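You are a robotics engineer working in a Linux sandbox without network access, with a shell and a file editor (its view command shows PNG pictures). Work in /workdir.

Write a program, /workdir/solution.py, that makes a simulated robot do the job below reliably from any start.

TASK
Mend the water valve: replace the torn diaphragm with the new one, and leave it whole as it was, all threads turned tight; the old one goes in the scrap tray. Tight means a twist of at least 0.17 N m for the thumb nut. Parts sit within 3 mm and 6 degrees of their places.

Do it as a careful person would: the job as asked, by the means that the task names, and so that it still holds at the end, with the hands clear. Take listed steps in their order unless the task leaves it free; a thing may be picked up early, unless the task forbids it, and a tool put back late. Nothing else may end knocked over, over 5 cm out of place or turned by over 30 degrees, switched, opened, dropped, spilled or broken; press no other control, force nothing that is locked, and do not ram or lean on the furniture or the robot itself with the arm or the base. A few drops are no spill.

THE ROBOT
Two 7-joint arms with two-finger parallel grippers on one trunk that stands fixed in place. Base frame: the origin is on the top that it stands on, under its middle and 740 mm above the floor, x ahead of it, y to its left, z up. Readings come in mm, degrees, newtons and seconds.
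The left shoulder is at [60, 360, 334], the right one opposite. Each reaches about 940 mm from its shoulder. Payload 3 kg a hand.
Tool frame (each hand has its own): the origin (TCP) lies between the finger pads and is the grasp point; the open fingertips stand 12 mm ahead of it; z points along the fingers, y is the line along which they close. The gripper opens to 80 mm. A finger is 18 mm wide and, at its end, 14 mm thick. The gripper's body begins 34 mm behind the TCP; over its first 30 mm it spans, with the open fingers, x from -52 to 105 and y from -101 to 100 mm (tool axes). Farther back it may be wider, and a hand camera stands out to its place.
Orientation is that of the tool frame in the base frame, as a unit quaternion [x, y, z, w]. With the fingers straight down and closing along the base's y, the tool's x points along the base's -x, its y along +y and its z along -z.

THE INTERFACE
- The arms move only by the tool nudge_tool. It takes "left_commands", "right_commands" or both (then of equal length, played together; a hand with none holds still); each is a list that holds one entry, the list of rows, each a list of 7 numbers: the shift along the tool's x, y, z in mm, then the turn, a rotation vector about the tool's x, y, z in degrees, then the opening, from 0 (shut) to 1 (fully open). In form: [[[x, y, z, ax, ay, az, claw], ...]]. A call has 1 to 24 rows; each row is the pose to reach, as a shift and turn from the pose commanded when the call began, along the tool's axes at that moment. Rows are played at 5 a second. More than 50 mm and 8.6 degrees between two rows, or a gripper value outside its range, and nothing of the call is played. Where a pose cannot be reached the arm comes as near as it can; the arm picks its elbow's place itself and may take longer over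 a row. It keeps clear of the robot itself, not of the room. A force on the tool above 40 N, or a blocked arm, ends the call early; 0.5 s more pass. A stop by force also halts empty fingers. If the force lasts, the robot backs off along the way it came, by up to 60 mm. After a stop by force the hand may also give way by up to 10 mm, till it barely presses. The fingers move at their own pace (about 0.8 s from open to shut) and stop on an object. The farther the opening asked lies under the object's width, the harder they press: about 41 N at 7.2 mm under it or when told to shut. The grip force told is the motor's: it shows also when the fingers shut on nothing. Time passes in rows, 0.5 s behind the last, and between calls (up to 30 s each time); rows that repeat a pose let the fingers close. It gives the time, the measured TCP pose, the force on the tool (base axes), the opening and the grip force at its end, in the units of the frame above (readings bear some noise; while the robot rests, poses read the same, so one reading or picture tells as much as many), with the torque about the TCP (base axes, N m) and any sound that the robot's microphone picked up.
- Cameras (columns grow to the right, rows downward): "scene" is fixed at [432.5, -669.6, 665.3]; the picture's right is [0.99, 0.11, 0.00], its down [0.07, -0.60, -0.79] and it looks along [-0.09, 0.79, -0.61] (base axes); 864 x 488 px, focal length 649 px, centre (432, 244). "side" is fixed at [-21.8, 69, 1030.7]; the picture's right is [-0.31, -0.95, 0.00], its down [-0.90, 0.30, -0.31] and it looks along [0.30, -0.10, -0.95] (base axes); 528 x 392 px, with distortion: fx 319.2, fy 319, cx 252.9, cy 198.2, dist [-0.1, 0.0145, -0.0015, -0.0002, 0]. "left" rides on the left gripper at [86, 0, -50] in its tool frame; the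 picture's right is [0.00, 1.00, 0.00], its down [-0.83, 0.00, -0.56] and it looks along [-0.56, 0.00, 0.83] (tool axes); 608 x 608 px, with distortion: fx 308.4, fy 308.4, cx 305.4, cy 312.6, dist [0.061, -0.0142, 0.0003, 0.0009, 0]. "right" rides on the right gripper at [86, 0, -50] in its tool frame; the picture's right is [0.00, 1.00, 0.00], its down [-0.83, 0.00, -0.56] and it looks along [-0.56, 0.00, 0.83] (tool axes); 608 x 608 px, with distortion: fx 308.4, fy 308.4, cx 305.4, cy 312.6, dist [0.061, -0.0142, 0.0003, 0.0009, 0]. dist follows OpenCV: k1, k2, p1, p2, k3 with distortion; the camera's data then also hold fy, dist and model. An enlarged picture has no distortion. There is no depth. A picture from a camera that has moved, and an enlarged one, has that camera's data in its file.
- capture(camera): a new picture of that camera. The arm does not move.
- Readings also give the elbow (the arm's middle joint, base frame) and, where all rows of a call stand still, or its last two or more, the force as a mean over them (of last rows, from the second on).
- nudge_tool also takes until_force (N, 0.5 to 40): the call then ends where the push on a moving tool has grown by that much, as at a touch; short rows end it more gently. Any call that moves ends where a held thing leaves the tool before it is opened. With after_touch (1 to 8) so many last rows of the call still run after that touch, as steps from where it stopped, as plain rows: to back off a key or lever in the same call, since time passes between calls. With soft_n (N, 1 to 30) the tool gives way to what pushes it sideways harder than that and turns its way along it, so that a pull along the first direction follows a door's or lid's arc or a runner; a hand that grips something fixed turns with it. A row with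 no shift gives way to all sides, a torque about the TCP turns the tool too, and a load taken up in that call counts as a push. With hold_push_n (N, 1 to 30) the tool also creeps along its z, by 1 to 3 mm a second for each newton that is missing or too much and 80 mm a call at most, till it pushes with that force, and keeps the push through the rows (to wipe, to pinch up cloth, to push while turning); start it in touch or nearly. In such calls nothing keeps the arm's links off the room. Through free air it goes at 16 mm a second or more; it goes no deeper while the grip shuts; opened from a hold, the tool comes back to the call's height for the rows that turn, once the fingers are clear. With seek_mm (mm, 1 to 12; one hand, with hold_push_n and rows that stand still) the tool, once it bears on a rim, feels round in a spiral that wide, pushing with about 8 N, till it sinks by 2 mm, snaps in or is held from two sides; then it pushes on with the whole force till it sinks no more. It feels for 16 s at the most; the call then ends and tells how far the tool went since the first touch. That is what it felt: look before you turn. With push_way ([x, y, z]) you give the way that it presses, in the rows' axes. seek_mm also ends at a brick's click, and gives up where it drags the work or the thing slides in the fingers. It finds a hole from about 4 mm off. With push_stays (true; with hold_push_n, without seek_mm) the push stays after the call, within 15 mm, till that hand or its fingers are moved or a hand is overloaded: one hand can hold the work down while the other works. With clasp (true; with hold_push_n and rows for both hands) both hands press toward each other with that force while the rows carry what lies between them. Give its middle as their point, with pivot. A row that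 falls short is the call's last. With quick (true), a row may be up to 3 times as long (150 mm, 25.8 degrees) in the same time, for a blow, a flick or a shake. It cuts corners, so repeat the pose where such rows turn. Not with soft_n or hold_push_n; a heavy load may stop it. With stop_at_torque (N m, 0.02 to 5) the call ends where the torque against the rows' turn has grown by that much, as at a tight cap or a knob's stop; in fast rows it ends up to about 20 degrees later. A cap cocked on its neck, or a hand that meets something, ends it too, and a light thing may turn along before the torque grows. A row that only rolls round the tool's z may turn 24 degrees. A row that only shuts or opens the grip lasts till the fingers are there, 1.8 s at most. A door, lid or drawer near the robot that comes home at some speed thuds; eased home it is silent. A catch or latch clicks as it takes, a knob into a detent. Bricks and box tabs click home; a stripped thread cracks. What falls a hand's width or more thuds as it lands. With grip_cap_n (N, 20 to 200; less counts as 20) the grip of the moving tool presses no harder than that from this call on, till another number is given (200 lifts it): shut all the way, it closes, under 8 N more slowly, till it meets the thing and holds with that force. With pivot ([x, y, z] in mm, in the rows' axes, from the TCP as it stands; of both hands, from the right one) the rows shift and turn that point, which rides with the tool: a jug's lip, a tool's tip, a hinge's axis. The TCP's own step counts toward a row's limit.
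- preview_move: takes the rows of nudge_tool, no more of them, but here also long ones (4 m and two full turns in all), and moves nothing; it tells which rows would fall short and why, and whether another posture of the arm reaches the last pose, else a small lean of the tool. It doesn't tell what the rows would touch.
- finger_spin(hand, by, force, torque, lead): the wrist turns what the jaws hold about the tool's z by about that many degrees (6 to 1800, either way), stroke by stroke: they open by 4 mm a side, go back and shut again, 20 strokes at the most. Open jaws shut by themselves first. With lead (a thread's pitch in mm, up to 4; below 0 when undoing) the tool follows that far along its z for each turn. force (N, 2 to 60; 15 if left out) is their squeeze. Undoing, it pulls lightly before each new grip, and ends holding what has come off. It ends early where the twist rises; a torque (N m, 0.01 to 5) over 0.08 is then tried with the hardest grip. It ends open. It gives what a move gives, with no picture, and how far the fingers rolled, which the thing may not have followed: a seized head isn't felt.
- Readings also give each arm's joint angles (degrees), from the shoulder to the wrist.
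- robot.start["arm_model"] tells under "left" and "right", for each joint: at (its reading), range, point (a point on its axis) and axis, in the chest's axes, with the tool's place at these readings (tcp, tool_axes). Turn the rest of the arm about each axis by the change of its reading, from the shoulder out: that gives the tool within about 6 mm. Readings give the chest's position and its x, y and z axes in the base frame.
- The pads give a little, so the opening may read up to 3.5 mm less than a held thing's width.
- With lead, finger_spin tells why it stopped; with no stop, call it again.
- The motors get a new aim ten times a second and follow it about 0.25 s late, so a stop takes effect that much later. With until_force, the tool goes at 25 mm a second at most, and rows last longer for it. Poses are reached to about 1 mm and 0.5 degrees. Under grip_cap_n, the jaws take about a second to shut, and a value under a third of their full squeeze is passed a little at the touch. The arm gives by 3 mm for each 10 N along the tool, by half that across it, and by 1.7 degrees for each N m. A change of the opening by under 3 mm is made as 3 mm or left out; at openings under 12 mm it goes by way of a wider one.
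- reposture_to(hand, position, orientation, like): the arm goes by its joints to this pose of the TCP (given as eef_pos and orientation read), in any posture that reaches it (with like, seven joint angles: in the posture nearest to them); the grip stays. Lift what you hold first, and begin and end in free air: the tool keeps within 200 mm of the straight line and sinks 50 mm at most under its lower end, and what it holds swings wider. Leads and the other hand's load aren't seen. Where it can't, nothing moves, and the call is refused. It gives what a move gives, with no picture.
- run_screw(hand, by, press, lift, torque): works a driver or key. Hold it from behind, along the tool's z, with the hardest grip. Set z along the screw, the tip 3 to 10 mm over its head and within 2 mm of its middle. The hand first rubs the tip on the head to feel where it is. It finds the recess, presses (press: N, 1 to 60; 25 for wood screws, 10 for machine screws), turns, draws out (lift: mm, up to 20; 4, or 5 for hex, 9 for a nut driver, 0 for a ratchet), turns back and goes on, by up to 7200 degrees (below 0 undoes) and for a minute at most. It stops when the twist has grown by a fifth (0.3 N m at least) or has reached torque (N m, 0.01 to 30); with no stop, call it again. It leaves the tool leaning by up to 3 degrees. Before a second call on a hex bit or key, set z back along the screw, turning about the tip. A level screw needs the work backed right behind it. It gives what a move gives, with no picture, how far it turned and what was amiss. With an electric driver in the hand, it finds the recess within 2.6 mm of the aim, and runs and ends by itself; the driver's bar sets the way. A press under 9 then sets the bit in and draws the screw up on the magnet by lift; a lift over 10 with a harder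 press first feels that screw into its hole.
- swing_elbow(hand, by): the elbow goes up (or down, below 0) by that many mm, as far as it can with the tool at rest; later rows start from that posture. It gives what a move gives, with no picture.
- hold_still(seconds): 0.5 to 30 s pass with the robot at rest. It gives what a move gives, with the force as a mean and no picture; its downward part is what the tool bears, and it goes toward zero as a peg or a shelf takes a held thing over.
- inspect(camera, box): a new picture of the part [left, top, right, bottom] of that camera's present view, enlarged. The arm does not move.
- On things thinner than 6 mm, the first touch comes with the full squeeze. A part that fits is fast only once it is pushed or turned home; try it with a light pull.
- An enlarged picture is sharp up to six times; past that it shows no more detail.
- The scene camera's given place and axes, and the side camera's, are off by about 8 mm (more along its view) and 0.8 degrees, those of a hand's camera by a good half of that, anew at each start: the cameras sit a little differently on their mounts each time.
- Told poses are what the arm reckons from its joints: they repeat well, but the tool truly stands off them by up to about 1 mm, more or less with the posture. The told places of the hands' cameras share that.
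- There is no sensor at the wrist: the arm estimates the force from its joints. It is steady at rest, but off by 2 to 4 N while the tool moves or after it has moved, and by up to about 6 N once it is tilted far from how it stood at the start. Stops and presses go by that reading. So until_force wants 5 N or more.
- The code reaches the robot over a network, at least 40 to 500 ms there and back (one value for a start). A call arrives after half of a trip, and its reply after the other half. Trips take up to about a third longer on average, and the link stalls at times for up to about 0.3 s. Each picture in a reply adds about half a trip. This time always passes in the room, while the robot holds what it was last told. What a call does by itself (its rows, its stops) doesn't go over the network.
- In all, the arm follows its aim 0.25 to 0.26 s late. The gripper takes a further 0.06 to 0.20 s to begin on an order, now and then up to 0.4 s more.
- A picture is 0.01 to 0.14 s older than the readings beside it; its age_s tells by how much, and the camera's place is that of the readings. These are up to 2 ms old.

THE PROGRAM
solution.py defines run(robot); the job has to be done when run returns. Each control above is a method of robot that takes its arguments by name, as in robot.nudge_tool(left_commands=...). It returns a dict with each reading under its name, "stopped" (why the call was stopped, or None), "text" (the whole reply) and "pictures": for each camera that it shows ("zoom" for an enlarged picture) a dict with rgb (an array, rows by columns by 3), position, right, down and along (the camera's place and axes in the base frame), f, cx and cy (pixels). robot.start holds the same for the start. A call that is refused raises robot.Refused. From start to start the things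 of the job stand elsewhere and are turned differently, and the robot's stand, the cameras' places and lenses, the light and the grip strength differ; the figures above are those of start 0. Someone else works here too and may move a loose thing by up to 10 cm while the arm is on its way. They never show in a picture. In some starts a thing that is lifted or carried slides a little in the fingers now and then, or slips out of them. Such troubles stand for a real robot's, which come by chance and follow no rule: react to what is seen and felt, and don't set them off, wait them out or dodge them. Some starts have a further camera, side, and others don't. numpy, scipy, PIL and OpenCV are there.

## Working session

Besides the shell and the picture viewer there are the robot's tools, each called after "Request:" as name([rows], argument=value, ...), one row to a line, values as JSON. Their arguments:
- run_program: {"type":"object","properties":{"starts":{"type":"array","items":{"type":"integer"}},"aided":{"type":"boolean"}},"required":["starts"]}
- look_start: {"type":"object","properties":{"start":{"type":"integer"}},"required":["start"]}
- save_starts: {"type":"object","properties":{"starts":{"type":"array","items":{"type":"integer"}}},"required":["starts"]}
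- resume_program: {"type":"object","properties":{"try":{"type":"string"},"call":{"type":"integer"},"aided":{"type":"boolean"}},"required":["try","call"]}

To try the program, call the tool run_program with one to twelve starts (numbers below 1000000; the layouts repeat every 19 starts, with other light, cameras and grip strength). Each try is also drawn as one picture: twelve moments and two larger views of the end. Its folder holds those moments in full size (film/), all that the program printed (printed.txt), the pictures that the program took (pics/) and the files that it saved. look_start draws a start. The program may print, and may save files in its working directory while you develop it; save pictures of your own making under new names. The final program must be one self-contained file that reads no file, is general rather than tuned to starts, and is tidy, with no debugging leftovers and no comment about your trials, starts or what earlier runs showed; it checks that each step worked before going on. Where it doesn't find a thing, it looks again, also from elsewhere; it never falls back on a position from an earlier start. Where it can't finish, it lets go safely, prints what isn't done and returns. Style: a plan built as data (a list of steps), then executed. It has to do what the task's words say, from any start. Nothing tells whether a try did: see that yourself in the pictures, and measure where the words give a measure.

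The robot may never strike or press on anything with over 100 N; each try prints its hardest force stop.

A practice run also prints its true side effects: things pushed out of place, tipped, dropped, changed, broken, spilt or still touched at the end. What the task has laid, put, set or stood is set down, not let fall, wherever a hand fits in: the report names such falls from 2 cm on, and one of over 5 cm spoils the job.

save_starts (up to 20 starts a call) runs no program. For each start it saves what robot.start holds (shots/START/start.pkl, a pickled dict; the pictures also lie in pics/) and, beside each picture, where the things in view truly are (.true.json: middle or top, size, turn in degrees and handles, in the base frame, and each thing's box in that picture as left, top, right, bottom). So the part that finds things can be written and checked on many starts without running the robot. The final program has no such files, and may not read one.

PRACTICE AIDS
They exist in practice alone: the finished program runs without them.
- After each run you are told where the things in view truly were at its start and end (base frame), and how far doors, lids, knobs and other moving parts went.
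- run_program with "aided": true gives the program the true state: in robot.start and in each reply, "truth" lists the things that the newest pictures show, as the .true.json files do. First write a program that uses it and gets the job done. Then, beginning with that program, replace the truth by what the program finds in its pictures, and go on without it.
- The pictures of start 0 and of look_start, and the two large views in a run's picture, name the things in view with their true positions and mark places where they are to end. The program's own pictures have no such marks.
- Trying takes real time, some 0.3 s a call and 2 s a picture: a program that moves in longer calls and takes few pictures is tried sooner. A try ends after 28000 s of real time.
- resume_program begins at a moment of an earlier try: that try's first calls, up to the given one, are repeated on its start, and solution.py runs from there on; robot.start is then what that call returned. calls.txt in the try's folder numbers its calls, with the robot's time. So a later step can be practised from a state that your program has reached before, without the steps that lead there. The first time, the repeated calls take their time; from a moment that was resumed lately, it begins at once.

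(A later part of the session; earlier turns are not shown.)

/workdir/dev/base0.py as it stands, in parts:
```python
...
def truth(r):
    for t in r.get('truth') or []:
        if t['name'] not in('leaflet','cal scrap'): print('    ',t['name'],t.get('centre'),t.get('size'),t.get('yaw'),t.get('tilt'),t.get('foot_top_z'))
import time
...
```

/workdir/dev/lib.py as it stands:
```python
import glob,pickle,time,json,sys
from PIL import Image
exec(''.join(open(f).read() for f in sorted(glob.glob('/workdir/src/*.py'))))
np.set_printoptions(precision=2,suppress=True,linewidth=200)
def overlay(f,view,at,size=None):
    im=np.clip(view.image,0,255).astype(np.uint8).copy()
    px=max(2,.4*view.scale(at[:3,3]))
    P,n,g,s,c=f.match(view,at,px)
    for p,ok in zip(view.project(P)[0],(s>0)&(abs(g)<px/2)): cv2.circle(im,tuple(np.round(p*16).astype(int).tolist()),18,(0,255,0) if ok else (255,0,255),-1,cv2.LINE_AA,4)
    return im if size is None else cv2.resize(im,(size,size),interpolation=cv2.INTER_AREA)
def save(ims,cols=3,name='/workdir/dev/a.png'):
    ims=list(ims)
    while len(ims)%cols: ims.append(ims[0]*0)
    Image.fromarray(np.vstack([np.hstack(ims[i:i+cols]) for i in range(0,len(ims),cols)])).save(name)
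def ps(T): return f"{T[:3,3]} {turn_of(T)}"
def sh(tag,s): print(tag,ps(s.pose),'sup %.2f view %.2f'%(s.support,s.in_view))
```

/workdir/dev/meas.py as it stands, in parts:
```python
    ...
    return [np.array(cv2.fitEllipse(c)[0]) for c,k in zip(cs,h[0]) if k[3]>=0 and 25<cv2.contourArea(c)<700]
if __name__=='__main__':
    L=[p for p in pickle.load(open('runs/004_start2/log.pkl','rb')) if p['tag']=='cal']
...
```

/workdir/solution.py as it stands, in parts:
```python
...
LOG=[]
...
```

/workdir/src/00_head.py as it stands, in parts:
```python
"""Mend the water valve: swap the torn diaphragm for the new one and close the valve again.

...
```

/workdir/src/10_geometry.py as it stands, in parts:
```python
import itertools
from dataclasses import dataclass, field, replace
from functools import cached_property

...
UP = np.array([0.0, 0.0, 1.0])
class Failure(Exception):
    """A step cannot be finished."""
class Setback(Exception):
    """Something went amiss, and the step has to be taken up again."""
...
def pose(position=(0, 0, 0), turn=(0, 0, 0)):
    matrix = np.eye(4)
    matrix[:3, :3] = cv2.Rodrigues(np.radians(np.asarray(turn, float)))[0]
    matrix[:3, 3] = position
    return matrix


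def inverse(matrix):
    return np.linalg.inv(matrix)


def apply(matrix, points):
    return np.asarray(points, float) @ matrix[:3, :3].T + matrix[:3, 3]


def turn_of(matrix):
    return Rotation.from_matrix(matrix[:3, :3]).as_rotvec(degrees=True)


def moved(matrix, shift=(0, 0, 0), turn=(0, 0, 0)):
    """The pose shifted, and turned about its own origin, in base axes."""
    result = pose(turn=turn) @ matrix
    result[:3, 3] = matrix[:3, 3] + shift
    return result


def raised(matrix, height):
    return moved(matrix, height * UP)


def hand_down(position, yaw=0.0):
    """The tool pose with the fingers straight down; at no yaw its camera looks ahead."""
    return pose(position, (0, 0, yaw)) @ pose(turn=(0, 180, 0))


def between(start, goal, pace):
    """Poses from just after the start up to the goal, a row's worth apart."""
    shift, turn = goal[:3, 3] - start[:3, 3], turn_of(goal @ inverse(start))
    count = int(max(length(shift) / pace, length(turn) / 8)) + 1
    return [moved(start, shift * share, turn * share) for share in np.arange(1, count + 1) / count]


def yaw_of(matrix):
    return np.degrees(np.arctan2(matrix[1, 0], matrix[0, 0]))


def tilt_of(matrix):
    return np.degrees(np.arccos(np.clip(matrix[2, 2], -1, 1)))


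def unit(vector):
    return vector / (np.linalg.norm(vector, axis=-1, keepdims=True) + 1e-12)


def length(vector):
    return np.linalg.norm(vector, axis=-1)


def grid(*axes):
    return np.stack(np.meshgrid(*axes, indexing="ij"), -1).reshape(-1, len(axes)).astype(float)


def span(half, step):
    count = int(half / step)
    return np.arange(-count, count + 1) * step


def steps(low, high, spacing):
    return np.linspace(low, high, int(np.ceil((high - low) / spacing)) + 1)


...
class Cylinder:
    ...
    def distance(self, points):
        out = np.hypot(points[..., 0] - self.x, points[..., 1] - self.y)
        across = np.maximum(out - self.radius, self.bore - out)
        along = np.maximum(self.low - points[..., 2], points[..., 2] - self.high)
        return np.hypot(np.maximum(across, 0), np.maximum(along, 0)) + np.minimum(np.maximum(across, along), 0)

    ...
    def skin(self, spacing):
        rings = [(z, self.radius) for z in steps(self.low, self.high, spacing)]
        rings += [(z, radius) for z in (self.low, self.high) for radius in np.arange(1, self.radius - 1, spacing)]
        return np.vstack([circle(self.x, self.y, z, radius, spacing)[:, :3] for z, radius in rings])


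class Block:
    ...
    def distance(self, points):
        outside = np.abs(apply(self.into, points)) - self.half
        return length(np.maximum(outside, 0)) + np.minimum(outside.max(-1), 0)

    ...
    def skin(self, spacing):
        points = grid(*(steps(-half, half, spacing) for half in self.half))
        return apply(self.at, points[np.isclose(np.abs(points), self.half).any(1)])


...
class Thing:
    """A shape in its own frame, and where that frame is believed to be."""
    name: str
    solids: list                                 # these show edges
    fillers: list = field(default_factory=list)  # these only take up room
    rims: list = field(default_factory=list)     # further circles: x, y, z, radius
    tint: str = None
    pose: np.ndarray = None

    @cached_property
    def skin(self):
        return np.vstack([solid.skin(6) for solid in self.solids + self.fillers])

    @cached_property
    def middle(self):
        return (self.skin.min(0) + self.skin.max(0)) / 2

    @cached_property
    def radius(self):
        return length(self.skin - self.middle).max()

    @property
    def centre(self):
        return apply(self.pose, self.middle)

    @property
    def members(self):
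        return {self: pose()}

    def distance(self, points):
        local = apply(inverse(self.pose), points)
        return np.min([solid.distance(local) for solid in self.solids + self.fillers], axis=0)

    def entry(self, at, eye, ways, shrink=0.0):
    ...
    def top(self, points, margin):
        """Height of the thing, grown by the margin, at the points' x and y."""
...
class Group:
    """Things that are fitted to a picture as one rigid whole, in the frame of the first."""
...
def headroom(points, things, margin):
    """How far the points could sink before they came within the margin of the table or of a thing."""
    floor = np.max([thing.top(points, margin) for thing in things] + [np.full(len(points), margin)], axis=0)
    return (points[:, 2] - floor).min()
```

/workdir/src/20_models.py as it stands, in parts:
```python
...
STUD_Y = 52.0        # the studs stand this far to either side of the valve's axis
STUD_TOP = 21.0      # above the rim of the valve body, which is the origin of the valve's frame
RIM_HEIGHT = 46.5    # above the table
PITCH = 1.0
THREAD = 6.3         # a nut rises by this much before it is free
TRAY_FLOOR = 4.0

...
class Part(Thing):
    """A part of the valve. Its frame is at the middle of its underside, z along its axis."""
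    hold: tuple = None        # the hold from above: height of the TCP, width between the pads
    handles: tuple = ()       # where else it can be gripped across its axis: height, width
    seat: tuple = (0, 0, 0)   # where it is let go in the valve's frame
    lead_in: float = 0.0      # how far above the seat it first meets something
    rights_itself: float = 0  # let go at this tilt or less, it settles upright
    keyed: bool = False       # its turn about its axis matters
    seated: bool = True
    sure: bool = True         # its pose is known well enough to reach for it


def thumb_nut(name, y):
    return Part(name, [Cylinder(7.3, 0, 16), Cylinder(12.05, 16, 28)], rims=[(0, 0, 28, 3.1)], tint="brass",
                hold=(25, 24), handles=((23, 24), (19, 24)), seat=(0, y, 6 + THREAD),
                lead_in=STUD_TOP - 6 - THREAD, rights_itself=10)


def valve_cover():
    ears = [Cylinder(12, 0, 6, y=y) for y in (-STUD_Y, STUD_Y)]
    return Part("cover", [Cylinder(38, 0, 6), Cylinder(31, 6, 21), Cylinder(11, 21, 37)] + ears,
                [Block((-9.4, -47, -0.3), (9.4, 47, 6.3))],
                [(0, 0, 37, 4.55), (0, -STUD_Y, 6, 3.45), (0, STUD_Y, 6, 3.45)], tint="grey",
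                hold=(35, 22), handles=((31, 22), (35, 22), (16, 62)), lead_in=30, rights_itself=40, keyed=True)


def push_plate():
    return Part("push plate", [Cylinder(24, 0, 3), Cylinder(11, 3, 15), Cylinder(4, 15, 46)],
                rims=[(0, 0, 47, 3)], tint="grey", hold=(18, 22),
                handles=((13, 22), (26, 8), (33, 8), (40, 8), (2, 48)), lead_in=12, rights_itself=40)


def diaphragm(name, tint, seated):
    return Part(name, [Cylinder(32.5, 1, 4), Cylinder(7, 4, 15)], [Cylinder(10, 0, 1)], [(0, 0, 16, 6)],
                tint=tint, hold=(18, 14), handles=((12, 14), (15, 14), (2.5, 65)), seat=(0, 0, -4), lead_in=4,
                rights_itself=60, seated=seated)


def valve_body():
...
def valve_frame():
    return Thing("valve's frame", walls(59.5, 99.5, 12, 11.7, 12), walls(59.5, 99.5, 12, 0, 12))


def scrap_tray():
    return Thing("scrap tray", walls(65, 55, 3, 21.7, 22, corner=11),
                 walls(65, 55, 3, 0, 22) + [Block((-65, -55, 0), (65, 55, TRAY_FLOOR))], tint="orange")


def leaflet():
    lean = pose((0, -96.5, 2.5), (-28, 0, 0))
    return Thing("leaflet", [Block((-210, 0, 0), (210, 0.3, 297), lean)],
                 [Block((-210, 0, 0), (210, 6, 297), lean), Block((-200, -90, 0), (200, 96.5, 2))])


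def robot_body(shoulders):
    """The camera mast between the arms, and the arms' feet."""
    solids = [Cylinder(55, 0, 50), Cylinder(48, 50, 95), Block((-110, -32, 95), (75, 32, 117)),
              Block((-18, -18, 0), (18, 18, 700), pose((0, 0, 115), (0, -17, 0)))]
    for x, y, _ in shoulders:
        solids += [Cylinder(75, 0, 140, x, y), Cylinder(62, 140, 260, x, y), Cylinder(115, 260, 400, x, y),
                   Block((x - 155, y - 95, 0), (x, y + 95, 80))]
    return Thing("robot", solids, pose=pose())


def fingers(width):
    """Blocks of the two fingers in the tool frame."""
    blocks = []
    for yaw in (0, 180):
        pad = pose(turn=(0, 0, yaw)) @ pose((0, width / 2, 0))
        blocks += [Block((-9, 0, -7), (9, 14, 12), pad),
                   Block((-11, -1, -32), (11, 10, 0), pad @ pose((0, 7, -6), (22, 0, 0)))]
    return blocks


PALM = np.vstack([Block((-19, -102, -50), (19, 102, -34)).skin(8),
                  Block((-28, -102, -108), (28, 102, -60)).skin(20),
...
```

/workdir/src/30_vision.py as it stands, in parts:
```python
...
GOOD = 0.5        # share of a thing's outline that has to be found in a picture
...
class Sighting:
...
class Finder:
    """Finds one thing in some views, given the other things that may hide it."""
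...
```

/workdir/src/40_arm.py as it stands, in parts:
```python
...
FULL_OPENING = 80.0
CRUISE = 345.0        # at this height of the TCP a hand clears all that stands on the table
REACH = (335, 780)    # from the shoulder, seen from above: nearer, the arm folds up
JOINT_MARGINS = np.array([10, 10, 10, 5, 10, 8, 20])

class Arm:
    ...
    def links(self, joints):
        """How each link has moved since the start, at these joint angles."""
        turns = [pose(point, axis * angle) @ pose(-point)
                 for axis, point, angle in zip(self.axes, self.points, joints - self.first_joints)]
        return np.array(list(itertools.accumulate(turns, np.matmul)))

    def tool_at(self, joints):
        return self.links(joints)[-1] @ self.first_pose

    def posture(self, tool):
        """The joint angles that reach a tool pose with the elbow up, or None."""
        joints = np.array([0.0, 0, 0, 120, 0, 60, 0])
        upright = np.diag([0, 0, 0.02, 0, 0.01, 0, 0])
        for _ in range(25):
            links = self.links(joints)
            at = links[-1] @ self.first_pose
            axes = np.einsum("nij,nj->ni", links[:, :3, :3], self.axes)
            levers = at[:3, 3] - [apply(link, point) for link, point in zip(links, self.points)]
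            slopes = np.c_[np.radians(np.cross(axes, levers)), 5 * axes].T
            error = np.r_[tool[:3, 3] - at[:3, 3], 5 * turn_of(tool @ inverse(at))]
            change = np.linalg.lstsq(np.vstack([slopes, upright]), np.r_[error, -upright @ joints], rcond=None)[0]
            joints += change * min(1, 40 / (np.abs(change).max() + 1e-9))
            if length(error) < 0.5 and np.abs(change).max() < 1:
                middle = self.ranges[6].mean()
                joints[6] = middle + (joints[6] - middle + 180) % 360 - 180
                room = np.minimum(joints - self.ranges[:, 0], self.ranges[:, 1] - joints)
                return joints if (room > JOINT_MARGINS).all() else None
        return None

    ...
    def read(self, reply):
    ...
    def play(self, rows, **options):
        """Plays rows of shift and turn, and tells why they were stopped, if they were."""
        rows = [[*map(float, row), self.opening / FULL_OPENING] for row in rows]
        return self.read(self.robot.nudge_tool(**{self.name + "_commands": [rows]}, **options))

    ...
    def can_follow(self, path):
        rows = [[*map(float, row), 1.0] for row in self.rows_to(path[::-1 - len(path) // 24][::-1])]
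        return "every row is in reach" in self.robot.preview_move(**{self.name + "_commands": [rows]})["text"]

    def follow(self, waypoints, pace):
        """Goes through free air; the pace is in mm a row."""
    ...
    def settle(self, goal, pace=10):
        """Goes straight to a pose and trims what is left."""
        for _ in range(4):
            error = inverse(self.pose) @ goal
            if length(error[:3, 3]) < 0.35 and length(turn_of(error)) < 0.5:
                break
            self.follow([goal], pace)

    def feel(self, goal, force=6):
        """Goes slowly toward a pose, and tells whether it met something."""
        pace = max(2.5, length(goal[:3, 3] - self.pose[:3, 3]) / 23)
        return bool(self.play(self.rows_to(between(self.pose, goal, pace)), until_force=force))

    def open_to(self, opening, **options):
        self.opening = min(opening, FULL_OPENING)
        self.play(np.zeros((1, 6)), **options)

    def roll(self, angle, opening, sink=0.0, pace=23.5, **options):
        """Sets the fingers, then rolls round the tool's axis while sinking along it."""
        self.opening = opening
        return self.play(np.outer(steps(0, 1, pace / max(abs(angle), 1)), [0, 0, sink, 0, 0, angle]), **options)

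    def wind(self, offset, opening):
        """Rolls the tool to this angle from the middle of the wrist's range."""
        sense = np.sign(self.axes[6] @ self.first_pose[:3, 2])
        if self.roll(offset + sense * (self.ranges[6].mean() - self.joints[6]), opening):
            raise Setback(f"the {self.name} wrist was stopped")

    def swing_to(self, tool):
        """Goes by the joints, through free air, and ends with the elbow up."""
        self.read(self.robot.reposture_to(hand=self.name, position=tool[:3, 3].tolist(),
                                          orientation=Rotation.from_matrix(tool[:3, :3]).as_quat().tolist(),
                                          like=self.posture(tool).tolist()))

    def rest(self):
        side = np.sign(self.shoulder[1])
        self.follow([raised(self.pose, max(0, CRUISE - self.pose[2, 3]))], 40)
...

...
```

```bash
cd /workdir; python - <<'E'
p='src/10_geometry.py'; s=open(p).read()
s=s.replace('''    pose: np.ndarray = None

    @cached''','''    pose: np.ndarray = None
    sure: bool = False                           # it has been seen at that pose

    @cached''')
s=s.replace("from dataclasses import dataclass, field, replace\nfrom functools import cached_property","from dataclasses import dataclass, field\nfrom functools import cache, cached_property")
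s=s.replace('''    """How far the points could sink before they came within the margin of the table or of a thing."""
    floor = np.max([thing.top(points, margin) for thing in things] + [np.full(len(points), margin)], axis=0)
    return (points[:, 2] - floor).min()''','''    """How far the points could sink before they came within the margin of a thing."""
    return min(((points[:, 2] - thing.top(points, margin)).min() for thing in things), default=np.inf)''')
open(p,'w').write(s)
p='src/20_models.py'; s=open(p).read()
s=s.replace('''    sure: bool = True         # its pose is known well enough to reach for it
''','''
    def holds(self):
        """Rows of lean, tool pose in the part's frame and width, for fingers that close along the part's y."""
        yield 0, hand_down(self.hold[0] * UP), self.hold[1]
        for lean, (height, width), back in itertools.product(span(175, 7), self.handles, (0, 4, 8)):
            tool = hand_down(height * UP) @ pose(turn=(0, lean, 0)) @ pose(-back * UP)
            local = apply(tool, np.vstack([finger_points(width + 4), PALM]))
            if lean and min(solid.distance(local).min() for solid in self.solids) > 1:
                yield abs(lean) + back / 2, tool, width
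''')
s=s.replace('''PALM = np''','''@cache
def finger_points(width):
    return np.vstack([block.skin(7) for block in fingers(width)])


PALM = np''')
open(p,'w').write(s)
p='src/40_arm.py'; s=open(p).read()
s=s.replace('''    def posture(self, tool):''','''    def wrist_at(self, joints):
        """Points on the wrist's housing, which bulges on the side that faces the other arm."""
        inward = -np.sign(self.shoulder[1]) * self.axes[5]
        frame = pose(self.points[5])
        frame[:3, :3] = np.c_[np.cross(self.axes[4], inward), self.axes[4], inward]
        return apply(self.links(joints)[4] @ frame, WRIST)

    def posture(self, tool):''')
s=s.replace('''JOINT_MARGINS =''','''WRIST = Cylinder(52, -60, 115).skin(25)
JOINT_MARGINS =''')
open(p,'w').write(s)
E
cat > src/50_bench.py <<'E'


# ---------------------------------------------------------------- what is where, and getting about

# How far a thing may be from where it is expected: mm along and degrees about its own axes.
STANDING = (20, 20, 0.5, 0.3, 0.3, 10)
SEATED = (3, 3, 1, 0.5, 0.5, 2)
HELD = (2, 2, 2, 2, 2, 4)
UNSURE = (20, 20, 10, 2, 2, 10)

WORK_CENTRE = np.array([280.0, 0.0, 0.0])  # of the part of the table that both arms reach
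SLACK = 11                                 # the fingers open by this much more than a part is wide


class Bench:
    """The things and the arms. One arm works at a time while the other rests aside."""

    def __init__(self, robot):
        self.arms = {name: Arm(robot, name) for name in ("left", "right")}
        self.arm = None
        self.trunk = robot_body([arm.shoulder for arm in self.arms.values()])
        self.body, self.frame = valve_body(), valve_frame()
        self.parts = [valve_cover(), thumb_nut("first nut", -STUD_Y), thumb_nut("second nut", STUD_Y), push_plate(),
                      diaphragm("torn diaphragm", "grey", True), diaphragm("new diaphragm", "red", False)]
        self.things = [self.body, self.frame, leaflet(), scrap_tray()] + self.parts

    def others(self, *left_out):
        return [thing for thing in self.things if thing.sure and thing not in left_out]

    @property
    def valve(self):
        return Group([self.body] + [part for part in self.parts if part.seated])

    # ------------------------------------------------------------ moving

    def use(self, arm):
        if arm is not self.arm:
            if self.arm:
                self.withdraw()
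            self.arm = arm
            arm.swing_to(hand_down(WORK_CENTRE + CRUISE * UP))

    def withdraw(self):
        self.travel(hand_down(WORK_CENTRE + CRUISE * UP))
        self.arm.rest()
        self.arm = None

    def best_arm(self, *points):
        """The arm that reaches all the points most easily, or else the first of them."""
        def merit(arm):
            ease = min(arm.ease(point) for point in points)
            return (ease > 0, min(ease, 60) if ease > 0 else arm.ease(points[0]), arm is self.arm)
        return max(self.arms.values(), key=merit)

    def has_room(self, tool, width, part, margin):
        """Whether the arm reaches a pose, and the hand can come down on it from above."""
        tips, palm, others = apply(tool, finger_points(width)), apply(tool, PALM), self.others(part)
        if (tips[:, 2].min() < 1.5 or palm[:, 2].min() < 5 or self.trunk.distance(palm).min() < margin
                or headroom(tips, others, 1.5) < 0 or headroom(palm, others, margin) < 0):
            return False
        joints = self.arm.posture(tool)
        if joints is None:
            return False
        wrist = self.arm.wrist_at(joints)
        return min(wrist[:, 2].min() - 15, headroom(wrist, others, 15), self.trunk.distance(wrist).min() - 20) > 0

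    def route(self, goal):
        """Waypoints up, across and down to a pose, no higher than need be; None if the robot is in the way."""
        arm, last = self.arm, self.arm.posture(goal)
        if last is None:
            return None
        hub = arm.posture(hand_down(WORK_CENTRE + 130 * UP))
        hand = np.vstack([PALM, finger_points(round(arm.width))] + ([apply(arm.grip, arm.load.skin)] if arm.load else []))
        for vias in ([], [np.r_[hub[:6], arm.joints[6]], np.r_[hub[:6], last[6]]]):
            corners, track = [arm.joints] + vias + [last], [arm.pose]
            for start, end in zip(corners, corners[1:]):
                track += [arm.tool_at(start + share * (end - start))
                          for share in steps(0, 1, 7 / (np.abs(end - start).max() + 1))[1:]]
            track[-1] = goal
            samples = [step for start, end in zip(track, track[1:]) for step in between(start, end, 20)]
            height = max(arm.pose[2, 3], goal[2, 3],
                         *(step[2, 3] - headroom(apply(step, hand), self.others(arm.load), 10) for step in samples))
            track, samples = ([raised(step, height - step[2, 3]) for step in poses] for poses in (track, samples))
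            if all(self.trunk.distance(apply(step, PALM)).min() > 4 for step in samples):
                return track + [goal]
        return None

    def travel(self, goal, beyond=()):
        """Goes to a pose if the arm can get there, and on through the poses beyond. Tells whether it went."""
        route = self.route(goal)
        if route is None or not self.arm.can_follow(route + list(beyond)):
            return False
        self.arm.follow(route, 20 if self.arm.load else 40)
        return True

    # ------------------------------------------------------------ looking

    def find(self, thing, views, reach, spread, least=GOOD, **search):
        """Looks for a thing round its believed pose, and notes where it is. Tells whether it was seen."""
        finder = Finder(thing, views, self.others(*thing.members) + [self.trunk])
        return self.note(thing, finder.near(thing.pose, reach, spread, **search), least)

    def note(self, thing, sighting, least):
        if sighting.merit < least:
            return False
        for member, offset in thing.members.items():
            member.pose, member.sure = sighting.pose @ offset, True
        if thing is self.arm.load:
            self.arm.grip = inverse(self.arm.pose) @ thing.pose
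        return True

    def close_view(self, thing):
        return self.arm.view(apply(thing.pose, thing.middle), min(thing.radius, 65) + 10)

    def look(self, thing):
        """Takes a close look at a thing that should be where it is believed to be."""
        views = [self.close_view(thing)]
        if thing is self.arm.load:
            return self.find(thing, views, 5, HELD, rise=5, yaws=(-6, 0, 6) if thing.keyed else (0,))
        if thing.pose[2, 3] > 20:
            return self.find(thing, views, 5, SEATED, rise=2)
        return self.find(thing, views, 9, STANDING)

    def sweep(self, centre, height):
        """Yields wide views of a place on the table from one side after another."""
        for yaw in (0, 60, -60, 120, -120, 180):
            lookout = hand_down(centre * (1, 1, 0) + height * UP, yaw)
            if self.has_room(lookout, 80, None, 15) and self.travel(lookout):
                yield self.arm.view()
E
cat > src/60_job.py <<'E'


# ---------------------------------------------------------------- the steps of the job

STROKE = 258.0   # degrees that the wrist turns a nut at a time
TIGHT = 0.28     # N m that a nut is brought to, well over the 0.17 that it must have


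class Job(Bench):
    def clear_hands(self):
        if self.arm:
            self.withdraw()
        for arm in self.arms.values():
            arm.rest()

    # ------------------------------------------------------------ getting to know the scene

    def find_valve(self):
        self.use(self.best_arm(WORK_CENTRE))
        self.body.pose, self.frame.pose = pose(WORK_CENTRE + RIM_HEIGHT * UP), pose(WORK_CENTRE)
        for part in self.parts:
            part.pose = self.body.pose @ pose(part.seat)
        for view in self.sweep(WORK_CENTRE, CRUISE):
            if self.find(Group([*self.valve.members, self.frame]), [view], 260, UNSURE, yaws=span(85, 10)):
                return
        raise Failure("the valve was not found")

    def calibrate(self, arm):
        """Finds how a hand's camera sits on its mount, from views of the valve from all round."""
        self.use(arm)
        centre = self.body.pose[:3, 3] * (1, 1, 0)
        centre += max(0, 15 - arm.ease(centre)) * unit((centre - arm.shoulder) * (1, 1, 0))
        views, seen = [], []
        self.travel(hand_down(centre + 130 * UP))
        for angle in (0, 130, 65, -65, -130):
            arm.wind(angle, FULL_OPENING)
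            view = self.close_view(self.valve)
            if self.find(self.valve, [view], 20 if len(views) < 2 else 6, UNSURE, rise=8):
                views.append(view)
                seen.append(inverse(view.pose) @ self.body.pose)
                arm.mount, at, misfit = solve_mount([view.told for view in views], seen)
                self.note(self.valve, Sighting(at), 0)
        if len(views) < 4 or misfit > 1.0:
            raise Setback(f"the views of the {arm.name} camera do not agree")
        self.frame.pose = pose(at[:3, 3] * (1, 1, 0), yaw_of(at) * UP)

    def survey(self, *things):
        views = []
        for view in self.sweep(WORK_CENTRE, CRUISE):
            views.append(view)
            for thing in things:
                if len(views) > 1 and not thing.sure:
                    thing.pose = pose(WORK_CENTRE)
                    self.find(thing, views[-3:], 460, STANDING, yaws=thing.yaws)
            if all(thing.sure for thing in things):
                return
        raise Failure("not found: " + ", ".join(thing.name for thing in things if not thing.sure))

    def search(self, part):
        raise Failure(f"the {part.name} was not found")

    # ------------------------------------------------------------ picking up and setting down

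    def awkwardness(self, tool):
        """Small for a hand that is square to the valve, so that it sees both studs, and need not turn far."""
        return 3 * abs(tool[:3, 0] @ self.body.pose[:3, 1]) + length(turn_of(inverse(self.arm.pose) @ tool)) / 180

    def approach(self, part, choices):
        """Goes to the hover pose of the first choice (hover, tool, width) that has room, and gives that choice."""
        for margin, (hover, tool, width) in itertools.product((12, 5), choices):
            if all(self.has_room(at, width + SLACK, part, margin) for at in (tool, hover)) and self.travel(hover, [tool]):
                return hover, tool, width
        return None

    def enclose(self, part, goal=None):
        """Brings the open fingers round a part, and gives its width between them."""
        if not part.sure:
            self.search(part)
        self.use(self.best_arm(part.centre, part.centre if goal is None else goal))
        holds = [(lean, part.pose @ pose(turn=spin * UP) @ tool, width)
                 for lean, tool, width in part.holds() for spin in range(0, 360, 15)]
        holds = sorted((hold for hold in holds if hold[1][2, 2] < -0.5), key=lambda hold: hold[0] + self.awkwardness(hold[1]))
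        choice = self.approach(part, [(tool @ pose(-40 * UP), tool, width) for _, tool, width in holds])
        if choice is None:
            raise Failure(f"there is no room to grip the {part.name}")
        hold, width = inverse(part.pose) @ choice[1], choice[2]
        if part.seated:
            self.look(self.valve)
        if not self.look(part):
            part.sure = part.seated
            raise Setback(f"the {part.name} is not where it was")
        self.arm.open_to(width + SLACK)
        self.arm.follow([part.pose @ hold @ pose(-30 * UP)], 10)
        if self.arm.feel(part.pose @ hold, force=10):
            self.back_off()
            raise Setback(f"the fingers met something on their way to the {part.name}")
        self.arm.settle(part.pose @ hold)
        return width

    def grip(self, part, width):
        arm = self.arm
        arm.open_to(0)
        if not width - 4.5 < arm.width < width + 2:
            arm.open_to(width + SLACK)
            self.back_off()
            raise Setback(f"the fingers missed the {part.name}")
        arm.load, arm.load_width, arm.grip = part, arm.width, inverse(arm.pose) @ part.pose
        part.seated = False

    def pick(self, part, goal=None):
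        if self.arm.load is not part:
            self.grip(part, self.enclose(part, goal))
            lift = part.lead_in + 4 if part.pose[2, 3] > 20 else 12
            if self.arm.feel(raised(self.arm.pose, lift), force=15):
                raise Failure(f"the {part.name} is stuck")

    def back_off(self):
        self.arm.follow([self.arm.pose @ pose(-40 * UP)], 15)

    def let_go(self):
        self.arm.load = None
        self.arm.open_to(self.arm.width + SLACK)
        self.back_off()

    def free_spots(self, part, goal):
        """Poses on the bare table with room for the part and for fingers round it, the nearest first."""
        turn = pose(turn=yaw_of(self.body.pose) * UP)
        spots = WORK_CENTRE + grid(span(200, 12), span(400, 12), [0])
        footprint = apply(turn, part.skin[::len(part.skin) // 60]) * (1, 1, 0) + 2 * UP
        for thing in self.others(part) + [self.trunk]:
            spots = spots[thing.distance(spots[:, None] + footprint).min(1) > 32]
        arms = [self.arm, self.best_arm(goal)]
        spots = [spot for spot in spots if all(arm.ease(spot) > 15 for arm in arms)]
        return [moved(turn, spot) for spot in sorted(spots, key=lambda spot: length(spot - part.centre))]

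    def ways_down(self, part, spot):
        """Tool poses that set the held part down on a spot, as upright as the hand allows."""
        tool = spot @ inverse(self.arm.grip)
        for tilt in range(0, 180, 3):
            at = moved(spot, turn=tilt * unit(np.cross(UP, tool[:3, 2])))
            at = raised(at, spot[2, 3] - apply(at, part.skin)[:, 2].min())
            if apply(at @ inverse(self.arm.grip), PALM)[:, 2].min() > 6:
                break
        tools = [moved(at, turn=yaw * UP) @ inverse(self.arm.grip) for yaw in part.free_yaws]
        return sorted(tools, key=self.awkwardness)

    def set_down(self, part, spots):
        """Sets the held part down on the first spot that the hand can serve. Tells whether there was one."""
        width = round(self.arm.width)
        choice = self.approach(part, [(raised(tool, 12), tool, width) for spot in spots for tool in self.ways_down(part, spot)])
        if choice is None:
            return False
        self.arm.feel(raised(choice[1], -8))
        self.let_go()
        part.sure = self.look(part)
        if not part.sure:
            self.search(part)
        return True

    def set_aside(self, part, goal=None):
        self.pick(part)
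        if not self.set_down(part, self.free_spots(part, self.body.centre if goal is None else goal)[:300:5]):
            raise Failure(f"there is no free place for the {part.name}")

    def scrap(self, part, tray):
        self.pick(part, tray.centre)
        if not self.set_down(part, [raised(tray.pose, TRAY_FLOOR)]):
            self.set_aside(part, tray.centre)
        x, y, z = apply(inverse(tray.pose), part.centre)
        if abs(x) > 35 or abs(y) > 25 or z > 25:
            raise Setback(f"the {part.name} is not in the {tray.name} yet")

    # ------------------------------------------------------------ fitting parts

    def offset(self, part):
        """The part's pose as seen from its place in the whole valve."""
        return inverse(self.body.pose @ pose(part.seat)) @ part.pose

    def line_up(self, part, mate):
        """Brings the held part to just over its place, as the pictures show both."""
        for _ in range(3):
            for thing in [self.valve, part] + [mate] * (mate is not self.body):
                self.look(thing)
            shift = np.zeros(3) if mate is self.body else apply(self.offset(mate), 2 * mate.middle) * (1, 1, 0)
            spin = 0 if part.keyed else yaw_of(self.offset(part))
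            goal = self.body.pose @ pose(part.seat + shift + (part.lead_in + 3) * UP, spin * UP)
            miss = length(goal[:3, 3] - part.pose[:3, 3])
            self.arm.settle(goal @ inverse(self.arm.grip))
            if miss < 1.2:
                break

    def fit(self, part, mate):
        self.pick(part, self.body.centre)
        arm = self.arm
        tools = sorted((self.body.pose @ pose(part.seat, yaw * UP) @ inverse(arm.grip) for yaw in part.free_yaws),
                       key=self.awkwardness)
        if not self.approach(part, [(raised(tool, part.lead_in + 13), tool, round(arm.width)) for tool in tools]):
            self.set_aside(part)
            raise Setback(f"the {part.name} has to be gripped anew")
        for attempt in range(4):
            self.line_up(part, mate)
            over, down = arm.pose, -self.body.pose[:3, 2]
            arm.feel(moved(over, (part.lead_in + 6 - part.thread) * down))
            if self.offset(part)[2, 3] > part.thread + 1.5:
                arm.press(down, seek=attempt)
            if self.offset(part)[2, 3] < part.thread + 1.5:
                break
            arm.follow([over], 5)
        else:
            self.set_aside(part)
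            raise Setback(f"the {part.name} does not go home")
        self.let_go()
        self.look(self.valve)
        part.sure = self.look(part)
        offset = self.offset(part)
        part.seated = part.sure and length(offset[:3, 3] - part.thread * UP) < 2.5 and tilt_of(offset) < 3
        if not part.seated:
            raise Setback(f"the {part.name} does not sit in its place")

    # ------------------------------------------------------------ the thumb nuts

    def turn_nut(self, nut, way, strokes, squeeze):
        """Turns a nut down (way 1) or up (way -1) stroke by stroke, and ends with the fingers open round it."""
        arm, opening = self.arm, nut.hold[1] + SLACK
        for _ in range(strokes):
            arm.wind(-way * STROKE / 2, opening)
            if arm.roll(way * STROKE, nut.hold[1] - squeeze, sink=way * PITCH * STROKE / 360):
                break
        arm.open_to(opening)

    def unscrew(self, nut):
        if not nut.seated:
            return
        width = self.enclose(nut)
        arm = self.arm
        left = nut.thread - self.offset(nut)[2, 3]
        self.turn_nut(nut, -1, max(2, round(left / PITCH * 360 / STROKE + 1)), 9)
        self.grip(nut, width)
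        low = arm.pose
        stuck = arm.feel(raised(low, 5), force=8)
        self.look(self.valve)
        self.look(nut)
        if stuck or self.offset(nut)[2, 3] < nut.thread + 2.5:
            arm.follow([low], 5)
            self.let_go()
            nut.seated = True
            raise Setback(f"the {nut.name} is still on its thread")

    def tighten(self, nut):
        width = self.enclose(nut)
        arm = self.arm
        self.turn_nut(nut, 1, int((self.offset(nut)[2, 3] - 0.7) / PITCH * 360 / STROKE), 9)
        for _ in range(4):
            arm.wind(-STROKE / 2, width + SLACK)
            if arm.roll(184, width - 9, sink=0.5 * PITCH, pace=8, stop_at_torque=TIGHT):
                break
        self.let_go()
        self.look(self.valve)
        self.look(nut)


PLAN = [
    (Job.clear_hands,),
    (Job.find_valve,),
    (Job.calibrate, "left"),
    (Job.calibrate, "right"),
    (Job.survey, "leaflet", "scrap tray", "new diaphragm"),
    (Job.unscrew, "first nut"),
    (Job.set_aside, "first nut"),
    (Job.unscrew, "second nut"),
    (Job.set_aside, "second nut"),
    (Job.set_aside, "cover"),
    (Job.set_aside, "push plate"),
    (Job.scrap, "torn diaphragm", "scrap tray"),
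    (Job.fit, "new diaphragm", "valve body"),
    (Job.fit, "push plate", "new diaphragm"),
    (Job.fit, "cover", "valve body"),
    (Job.fit, "first nut", "valve body"),
    (Job.tighten, "first nut"),
    (Job.fit, "second nut", "valve body"),
    (Job.tighten, "second nut"),
    (Job.clear_hands,),
]
ATTEMPTS = 6


def describe(step):
    return " ".join([step[0].__name__.replace("_", " "), *step[1:2]])


def take_step(job, step):
    named = {item.name: item for item in [*job.things, *job.arms.values()]}
    for _ in range(ATTEMPTS):
        try:
            return step[0](job, *(named[name] for name in step[1:]))
        except Setback as setback:
            print(f"{describe(step)}: {setback}")
    raise Failure("too many setbacks")


def run(robot):
    job = Job(robot)
    for index, step in enumerate(PLAN):
        try:
            take_step(job, step)
        except (Failure, robot.Refused) as failure:
            print(f"Stopped: {failure}. Not done: {'; '.join(map(describe, PLAN[index:]))}.")
            return
    print("The valve is mended.")
E
python - <<'E'
p='/workdir/src/20_models.py'; s=open(p).read()
s=s.replace('''THREAD = 6.3         # a nut rises by this much before it is free
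''','')
s=s.replace('''    seat: tuple = (0, 0, 0)   # where it is let go in the valve's frame
''','''    seat: tuple = (0, 0, 0)   # its place in the valve's frame
    thread: float = 0.0       # how far above the seat its thread takes
''')
s=s.replace('''seat=(0, y, 6 + THREAD),
                lead_in=STUD_TOP - 6 - THREAD,''','''seat=(0, y, 6), thread=6.3,
                lead_in=STUD_TOP - 6,''')
s=s.replace('''    def holds(self):''','''    @property
    def free_yaws(self):
        return (0,) if self.keyed else range(0, 360, 15)

    def holds(self):''')
s=s.replace('''tint="orange")''','''tint="orange",
                 yaws=range(0, 180, 10))''')
s=s.replace('''(200, 96.5, 2))])''','''(200, 96.5, 2))],
                 yaws=range(-135, -44, 5))''')
open(p,'w').write(s)
p='/workdir/src/10_geometry.py'; s=open(p).read()
s=s.replace('''    tint: str = None
''','''    tint: str = None
    yaws: tuple = (0,)                           # the turns to try when looking for it
''')
open(p,'w').write(s)
p='/workdir/src/40_arm.py'; s=open(p).read()
s=s.replace('''    def open_to(self''','''    def press(self, way, seek):
        """Presses lightly along a way; the tool gives way sideways, or feels round as wide as seek (mm)."""
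        options = {"seek_mm": seek + 1} if seek else {"soft_n": 2}
        self.play(np.zeros((10, 6)), hold_push_n=8, push_way=(way @ self.pose[:3, :3]).tolist(), **options)

    def open_to(self''')
open(p,'w').write(s)
open('/workdir/src/30_vision.py','a').write('''

def solve_mount(told, seen):
    """The camera's mount and the valve's pose from its told poses and the valve as seen from each; and the misfit."""
    first = told[0] @ seen[0]

    def errors(x):
        mount, at = pose(x[:3], x[3:6]), first @ pose(x[6:9], x[9:])
        offsets = [inverse(at) @ camera @ mount @ valve for camera, valve in zip(told, seen)]
        return np.concatenate([offset[:3, 3] for offset in offsets] + [turn_of(offset) for offset in offsets]
                              + [x[:3] / 30, x[3:6] / 2, [10 * (at[2, 3] - RIM_HEIGHT)]])

    x = least_squares(errors, np.zeros(12), loss="soft_l1", f_scale=0.5).x
    return pose(x[:3], x[3:6]), first @ pose(x[6:9], x[9:]), length(errors(x)[:3 * len(told)]) / len(told) ** 0.5
''')
E
cat > dev/harness.py <<'E'

# ======== dev harness
import time as _t, pickle as _p, base64 as _b, traceback as _tb
np.set_printoptions(precision=2,suppress=True,linewidth=220)
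def ps(T): return f"{T[:3,3]} {turn_of(T)}"
class _R:
    def __init__(s,r): s.r=r; s.n=0; s.t=0; s.w=_t.time(); s.Refused=r.Refused; s.start=r.start; s.truth=None
    def __getattr__(s,name):
        def call(**kw):
            out=getattr(s.r,name)(**kw); s.n+=1; s.t=out.get('time_s',s.t); s.truth=out.get('truth') or s.truth
            h='left' if 'left_commands' in kw or kw.get('hand')=='left' else 'right'
            o={k:v for k,v in kw.items() if 'commands' not in k and k not in('like','orientation','position','push_way')}
            rows=kw.get(h+'_commands',[[[0]]])[0]
            if name=='preview_move':
                if 'every row' not in out['text']: print(f'   #{s.n} preview',out['text'][:400].replace('\n',' '))
            elif h+'_eef_pos' in out:
                R=Rotation.from_quat(out[h+'_orientation']).as_matrix()
                print(f"   #{s.n} t{s.t} {name[:5]} {h[0]} n{len(rows)} {np.round(rows[-1],1).tolist()} {o or ''} -> {out[h+'_eef_pos']} yaw {np.degrees(np.arctan2(-R[1,0],-R[0,0])):.1f} lean {np.degrees(np.arccos(min(1,-R[2,2]))):.1f} w {out[h+'_width']} g {out[h+'_grip_force']} F {out[h+'_contact_force']} Tz {out[h+'_ft_torque'][2]} q {np.round(out[h+'_joint angles']).astype(int).tolist()} {(out['stopped'] or '')[:60]}",*[l for l in out['text'].split('\n') if not l.startswith(('left_','right_','chest','time_s','stopped'))])
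            return out
        return call
_run=run
def run(robot):
    R=_R(robot); LOG=[]
    near=Finder.near
    def mynear(f,guess,*a,**k):
        t=_t.time(); s=near(f,guess,*a,**k)
        d=inverse(guess)@s.pose
        print(f'  see#{R.n} {f.thing.name}{"*" if isinstance(f.thing,Group) else ""}: {ps(s.pose)} moved {s.pose[:3,3]-guess[:3,3]} sup {s.support:.2f} view {s.in_view:.2f} merit {s.merit:.2f} ({_t.time()-t:.1f}s)')
        return s
    Finder.near=mynear
    view=Arm.view
    def myview(a,*x):
        v=view(a,*x)
        LOG.append(dict(n=R.n,arm=a.name,pose=a.pose,width=a.width,mount=a.mount,white=a.white,load=a.load and a.load.name,things={t.name:(t.pose,t.sure,getattr(t,'seated',None)) for t in J[0].things},zoom=bool(x)))
        _p.dump(LOG,open('views.pkl','wb'))
        return v
    Arm.view=myview
    J=[]; init=Job.__init__
    def myinit(j,r):
        if RESUME:
            st=_p.loads(_b.b64decode(RESUME)); now=robot.start; R.start=st['start']; R.n=st['n']
            for p in R.start['pictures'].values(): p['rgb']=np.zeros((608,608,3),np.uint8)
        init(j,r); J.append(j)
        if RESUME:
            N={t.name:t for t in j.things}
            for t in j.things: t.pose,t.sure,t.seated=st['things'][t.name]
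            for k,a in j.arms.items():
                a.__dict__.update(st['arms'][k]); a.load=N.get(a.load); a.read(now)
            j.arm=j.arms.get(st['arm']); j.__dict__.update(st.get('more',{})); del PLAN[:st['step']]; K[0]=st['step']
        if STOP: del PLAN[STOP-K[0]:]
    Job.__init__=myinit
    global take_step
    ts=take_step; K=[0]
    def take_step(j,step):
        print(f'== STEP {K[0]} {describe(step)} call {R.n} t {R.t} wall {_t.time()-R.w:.0f}')
        start={k:v for k,v in R.start.items() if k!='pictures'}; start['pictures']={h:{k:v for k,v in R.start['pictures'][h].items() if k!='rgb'} for h in('left','right')}
        _p.dump(dict(start=start,n=R.n,step=K[0],arm=j.arm and j.arm.name,things={t.name:(t.pose,t.sure,getattr(t,'seated',None)) for t in j.things},
            arms={k:dict(load=a.load and a.load.name,grip=a.grip,load_width=a.load_width,opening=a.opening,mount=a.mount,white=a.white) for k,a in j.arms.items()}),open(f'state{K[0]}.pkl','wb'))
        K[0]+=1
        return ts(j,step)
    try: _run(R)
    except Exception: print(_tb.format_exc())
    print(f'END call {R.n} t {R.t} wall {_t.time()-R.w:.0f}'); print(' '*1500+f'last step {K[0]-1}')
E
cat > dev/build.py <<'E'
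import sys,glob,base64,pickle
src=''.join(open(f).read() for f in sorted(glob.glob('/workdir/src/*.py')))
a=dict(x.split('=') for x in sys.argv[1:] if '=' in x)
if 'clean' not in sys.argv:
    res=None
    if 'state' in a:
        raw=open(a['state'],'rb').read(); res=base64.b64encode(raw).decode(); print('resume at call',pickle.loads(raw)['n'])
    src+=f'\nRESUME={res!r}\nSTOP={a.get("stop",0)}\n'+(open(a['extra']).read() if 'extra' in a else '')+open('/workdir/dev/harness.py').read()
open('/workdir/solution.py','w').write(src); compile(src,'s','exec'); print(src.count('\n'),'lines')
E
python dev/build.py
```

```text
1323 lines
```

```bash
cd /workdir; cat > dev/mock.py <<'E'
exec(open('/workdir/dev/lib.py').read())
def layout(s):
    d={}
    for f in glob.glob(f'/workdir/shots/{s}/pics/*.true.json'):
        for t in json.load(open(f))['things']: d[t['name']]=t
    return {'valve body':pose(d['valve cover']['centre'][:2]+[46.5]),'new diaphragm':pose(d['new diaphragm']['centre'][:2]+[0]),
      'scrap tray':pose(d['cal scrap']['top'][:2]+[0],(0,0,d['cal scrap']['yaw'])),'leaflet':pose(d['leaflet']['centre'][:2]+[0],(0,0,d['leaflet']['yaw']))}
class Mock:
    class Refused(Exception): pass
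    def __init__(s,k):
        s.start=pickle.load(open(f'/workdir/shots/{k}/start.pkl','rb')); s.r=dict(s.start); s.k={h:Arm(s,h) for h in('left','right')}; s.rows=0; s.calls=0; s.w=24
    def put(s,h,T):
        global JOINT_MARGINS
        m=JOINT_MARGINS; JOINT_MARGINS=m*0; q=s.k[h].posture(T); JOINT_MARGINS=m
        if q is None: print('   !! unreachable',h,ps(T))
        else: s.r[h+'_joint angles']=q
        s.k[h].pose=T; s.r[h+'_eef_pos']=T[:3,3]; s.r[h+'_orientation']=Rotation.from_matrix(T[:3,:3]).as_quat(); s.calls+=1
    def nudge_tool(s,left_commands=None,right_commands=None,**kw):
        h='left' if left_commands else 'right'; rows=np.array((left_commands or right_commands)[0]); assert len(rows)<=24,len(rows)
        P=[pose()]+[pose(r[:3],r[3:6]) for r in rows]
        for a,b in zip(P,P[1:]):
            d=inverse(a)@b; t=turn_of(d); assert length(d[:3,3])<50 and (length(t)<8.6 or length(t[:2])<.01 and abs(t[2])<24),(d,t)
        s.rows+=len(rows); s.put(h,s.k[h].pose@P[-1]); s.r[h+'_width']=max(rows[-1,6]*80,s.w-1); s.r['stopped']='t' if 'stop_at_torque' in kw else None
        return dict(s.r)
    def preview_move(s,**kw): return {'text':'every row is in reach'}
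    def reposture_to(s,hand,position,orientation,like):
        s.put(hand,pose(position,Rotation.from_quat(orientation).as_rotvec(degrees=True))); s.rows+=12; return dict(s.r)
Arm.view=lambda *a:None
def find(j,thing,*a,**k):
    if not list(thing.members)[0].sure and thing.name in L: j.note(thing,Sighting(L.pop(thing.name)),0)
    elif isinstance(thing,Part) and thing is not j.arm.load:
        if thing.pose[2,3]<0: thing.pose=raised(thing.pose,8)
        elif length(j.offset(thing)[:2,3])<1 and not thing.seated: thing.pose=j.body.pose@pose(thing.seat+thing.thread*UP)
    return True
Bench.find=find
g0=Job.grip
def grip(j,part,width):
    M.w=width
    if part.thread and part.seated: part.pose=raised(part.pose,6.3)
    g0(j,part,width)
Job.grip=grip
a0=Job.approach
def approach(j,part,ch):
    t=time.time(); c=a0(j,part,ch)
    OUT.append(f"{part.name[:5]}:"+('NONE' if c is None else f"{j.arm.name[0]}({c[1][0,3]:.0f},{c[1][1,3]:.0f})y{yaw_of(c[1]@hand_down((0,0,0))):.0f}"+(f" LEAN{180-tilt_of(c[1]):.0f}" if tilt_of(c[1])<178 else ''))+(f' SLOW{time.time()-t:.0f}' if time.time()-t>2 else ''))
    return c
Job.approach=approach
if __name__=='__main__':
  for k in map(int,sys.argv[1:]):
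    L=layout(k); M=Mock(k); OUT=[]; t=time.time(); run(M); print(k,'rows',M.rows,'calls',M.calls,'cpu %.0f'%(time.time()-t),' '.join(OUT),flush=True)
E
python dev/mock.py 2 5 17
```

```text
Traceback (most recent call last):
  File "/workdir/dev/mock.py", line 50, in <module>
    L=layout(k); M=Mock(k); OUT=[]; t=time.time(); run(M); print(k,'rows',M.rows,'calls',M.calls,'cpu %.0f'%(time.time()-t),' '.join(OUT),flush=True)
                                                   ~~~^^^
  File "<string>", line 1253, in run
  File "<string>", line 1243, in take_step
  File "<string>", line 988, in calibrate
AttributeError: 'NoneType' object has no attribute 'pose'
```

```bash
cd /workdir; python - <<'E'
p='dev/mock.py'; s=open(p).read()
s=s.replace("Arm.view=lambda *a:None","import types\nArm.view=lambda a,*x:types.SimpleNamespace(pose=a.pose@a.mount,told=a.pose)")
open(p,'w').write(s)
E
python dev/mock.py 2 5 17
```

```text
The valve is mended.
2 rows 2044 calls 244 cpu 7 first:r(280,-3)y60 first:r(328,-96)y172 secon:r(280,101)y120 secon:r(292,192)y-151 cover:r(280,49)y180 cover:r(148,-12)y180 push :r(280,49)y180 push :r(400,48)y-0 torn :l(280,49)y-0 torn :l(239,-185)y-2 new d:r(233,245)y-15 LEAN7 new d:r(280,49)y-0 LEAN7 push :r(400,48)y-0 push :r(280,49)y-0 cover:l(148,-12)y180 cover:l(280,49)y180 first:l(328,-96)y180 first:l(280,-3)y-120 first:l(280,-3)y180 secon:r(292,192)y30 secon:r(280,101)y60 secon:r(280,101)y-0
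The valve is mended.
5 rows 2185 calls 244 cpu 8 first:r(230,-3)y60 first:r(232,192)y-137 secon:r(230,101)y-120 secon:r(448,-144)y-41 cover:r(230,49)y0 cover:r(436,-252)y-0 push :r(230,49)y0 push :r(412,-372)y-0 torn :l(230,49)y0 torn :l(321,-196)y3 new d:r(135,194)y135 new d:r(230,49)y180 push :r(412,-372)y180 push :r(230,49)y180 cover:r(436,-252)y180 cover:r(230,49)y180 first:r(232,192)y-150 first:r(230,-3)y-120 first:r(230,-3)y180 secon:r(448,-144)y60 secon:r(230,101)y60 secon:r(230,101)y0
The valve is mended.
17 rows 1950 calls 235 cpu 7 first:l(280,-103)y-60 first:l(256,-204)y19 secon:l(280,1)y-60 secon:l(292,96)y25 cover:l(280,-51)y-0 cover:l(148,-132)y-0 push :l(280,-51)y-0 push :l(208,-240)y-0 torn :l(280,-51)y-0 torn :l(376,-255)y1 new d:l(107,-23)y180 LEAN28 new d:l(283,-53)y150 LEAN28 push :l(208,-240)y180 LEAN7 push :l(280,-51)y-180 LEAN7 cover:l(148,-132)y180 cover:l(280,-51)y180 first:l(256,-204)y-165 first:l(280,-103)y-120 first:l(280,-103)y180 secon:r(292,96)y30 secon:r(280,1)y60 secon:r(280,1)y-0
```

```bash
cd /workdir; python - <<'E'
p='/workdir/src/20_models.py'; s=open(p).read()
s=s.replace('hold=(25, 24)','hold=(29.5, 24)')
a=s.index('def robot_body'); b=s.index('def fingers')
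s=s[:a]+'''def mast():
    return Thing("mast", [Cylinder(55, 0, 50), Cylinder(48, 50, 95), Block((-110, -32, 95), (75, 32, 117)),
                          Block((-18, -18, 0), (18, 18, 700), pose((0, 0, 115), (0, -17, 0)))], pose=pose())


def robot_body(shoulders):
    """The mast between the arms, and the arms' feet."""
    solids = mast().solids
    for x, y, z in shoulders:
        solids += [Cylinder(75, 0, 140, x, y), Cylinder(65, 140, z + 65, x, y),
                   Block((x - 155, y - 95, 0), (x, y + 95, 80))]
    return Thing("robot", solids, pose=pose())


'''+s[b:]
open(p,'w').write(s)
p='/workdir/src/50_bench.py'; s=open(p).read()
s=s.replace('self.trunk.distance(wrist).min() - 20','self.mast.distance(wrist).min() - 20')
s=s.replace('self.trunk = robot_body(','self.mast, self.trunk = mast(), robot_body(')
open(p,'w').write(s)
p='/workdir/src/60_job.py'; s=open(p).read()
s=s.replace('.min(1) > 32]','.min(1) > (32 if thing in self.parts else 18)]')
open(p,'w').write(s)
E
cat > dev/x1.py <<'E'
def exp1(j):
    a=j.arm
    for p in [(0,0,130),(0,0,30),(103,-23,18),(70,139,18),(60,300*(1 if a.name=='right' else -1),100),(280,0,-20)]:
        print('PREVIEW',a.name,p,a.can_follow([hand_down(p)]))
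PLAN.insert(2,(exp1,))
E
python dev/mock.py 2 5 10; python dev/build.py extra=dev/x1.py stop=8
```

```text
The valve is mended.
2 rows 2000 calls 243 cpu 6 first:r(280,-3)y-0 first:r(304,-84)y157 secon:r(280,101)y180 secon:r(280,180)y-136 cover:r(280,49)y180 cover:r(400,48)y180 push :r(280,49)y180 push :r(172,48)y-150 torn :l(280,49)y-0 torn :l(239,-185)y-2 new d:r(233,245)y0 new d:r(280,49)y-0 push :r(172,48)y-15 push :r(280,49)y-0 cover:r(400,48)y15 cover:r(280,49)y15 first:l(304,-84)y-30 first:l(280,-3)y-0 first:l(280,-3)y-0 secon:r(280,180)y45 secon:r(280,101)y0 secon:r(280,101)y-0
The valve is mended.
5 rows 2036 calls 236 cpu 7 first:r(230,-3)y0 first:r(244,180)y-137 secon:r(230,101)y180 secon:r(268,228)y4 cover:r(230,49)y0 cover:r(472,-168)y-0 push :r(230,49)y0 push :r(208,264)y-0 torn :l(230,49)y0 torn :l(321,-196)y3 new d:r(135,194)y-15 new d:r(230,49)y0 push :r(208,264)y0 push :r(230,49)y-0 cover:r(472,-168)y0 cover:r(230,49)y0 first:r(244,180)y30 first:r(230,-3)y-0 first:r(230,-3)y0 secon:r(268,228)y-0 secon:r(230,101)y-0 secon:r(230,101)y0
fit new diaphragm: the new diaphragm has to be gripped anew
The valve is mended.
10 rows 2130 calls 261 cpu 8 first:l(280,-53)y0 first:l(280,-132)y-38 secon:r(280,51)y0 secon:r(280,132)y-139 cover:r(280,-1)y180 cover:r(160,36)y180 push :r(280,-1)y180 push :r(388,0)y-30 torn :l(280,-1)y0 torn :l(243,-272)y-0 new d:r(71,139)y15 LEAN14 new d:NONE new d:r(89,144)y15 LEAN14 new d:r(88,144)y15 LEAN7 new d:r(280,-1)y0 LEAN7 push :r(388,0)y-30 push :r(280,-1)y-0 cover:r(160,36)y-15 cover:r(280,-1)y-15 first:l(280,-132)y-45 first:l(280,-53)y0 first:l(280,-53)y0 secon:r(280,132)y45 secon:r(280,51)y0 secon:r(280,51)y0
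1332 lines
```

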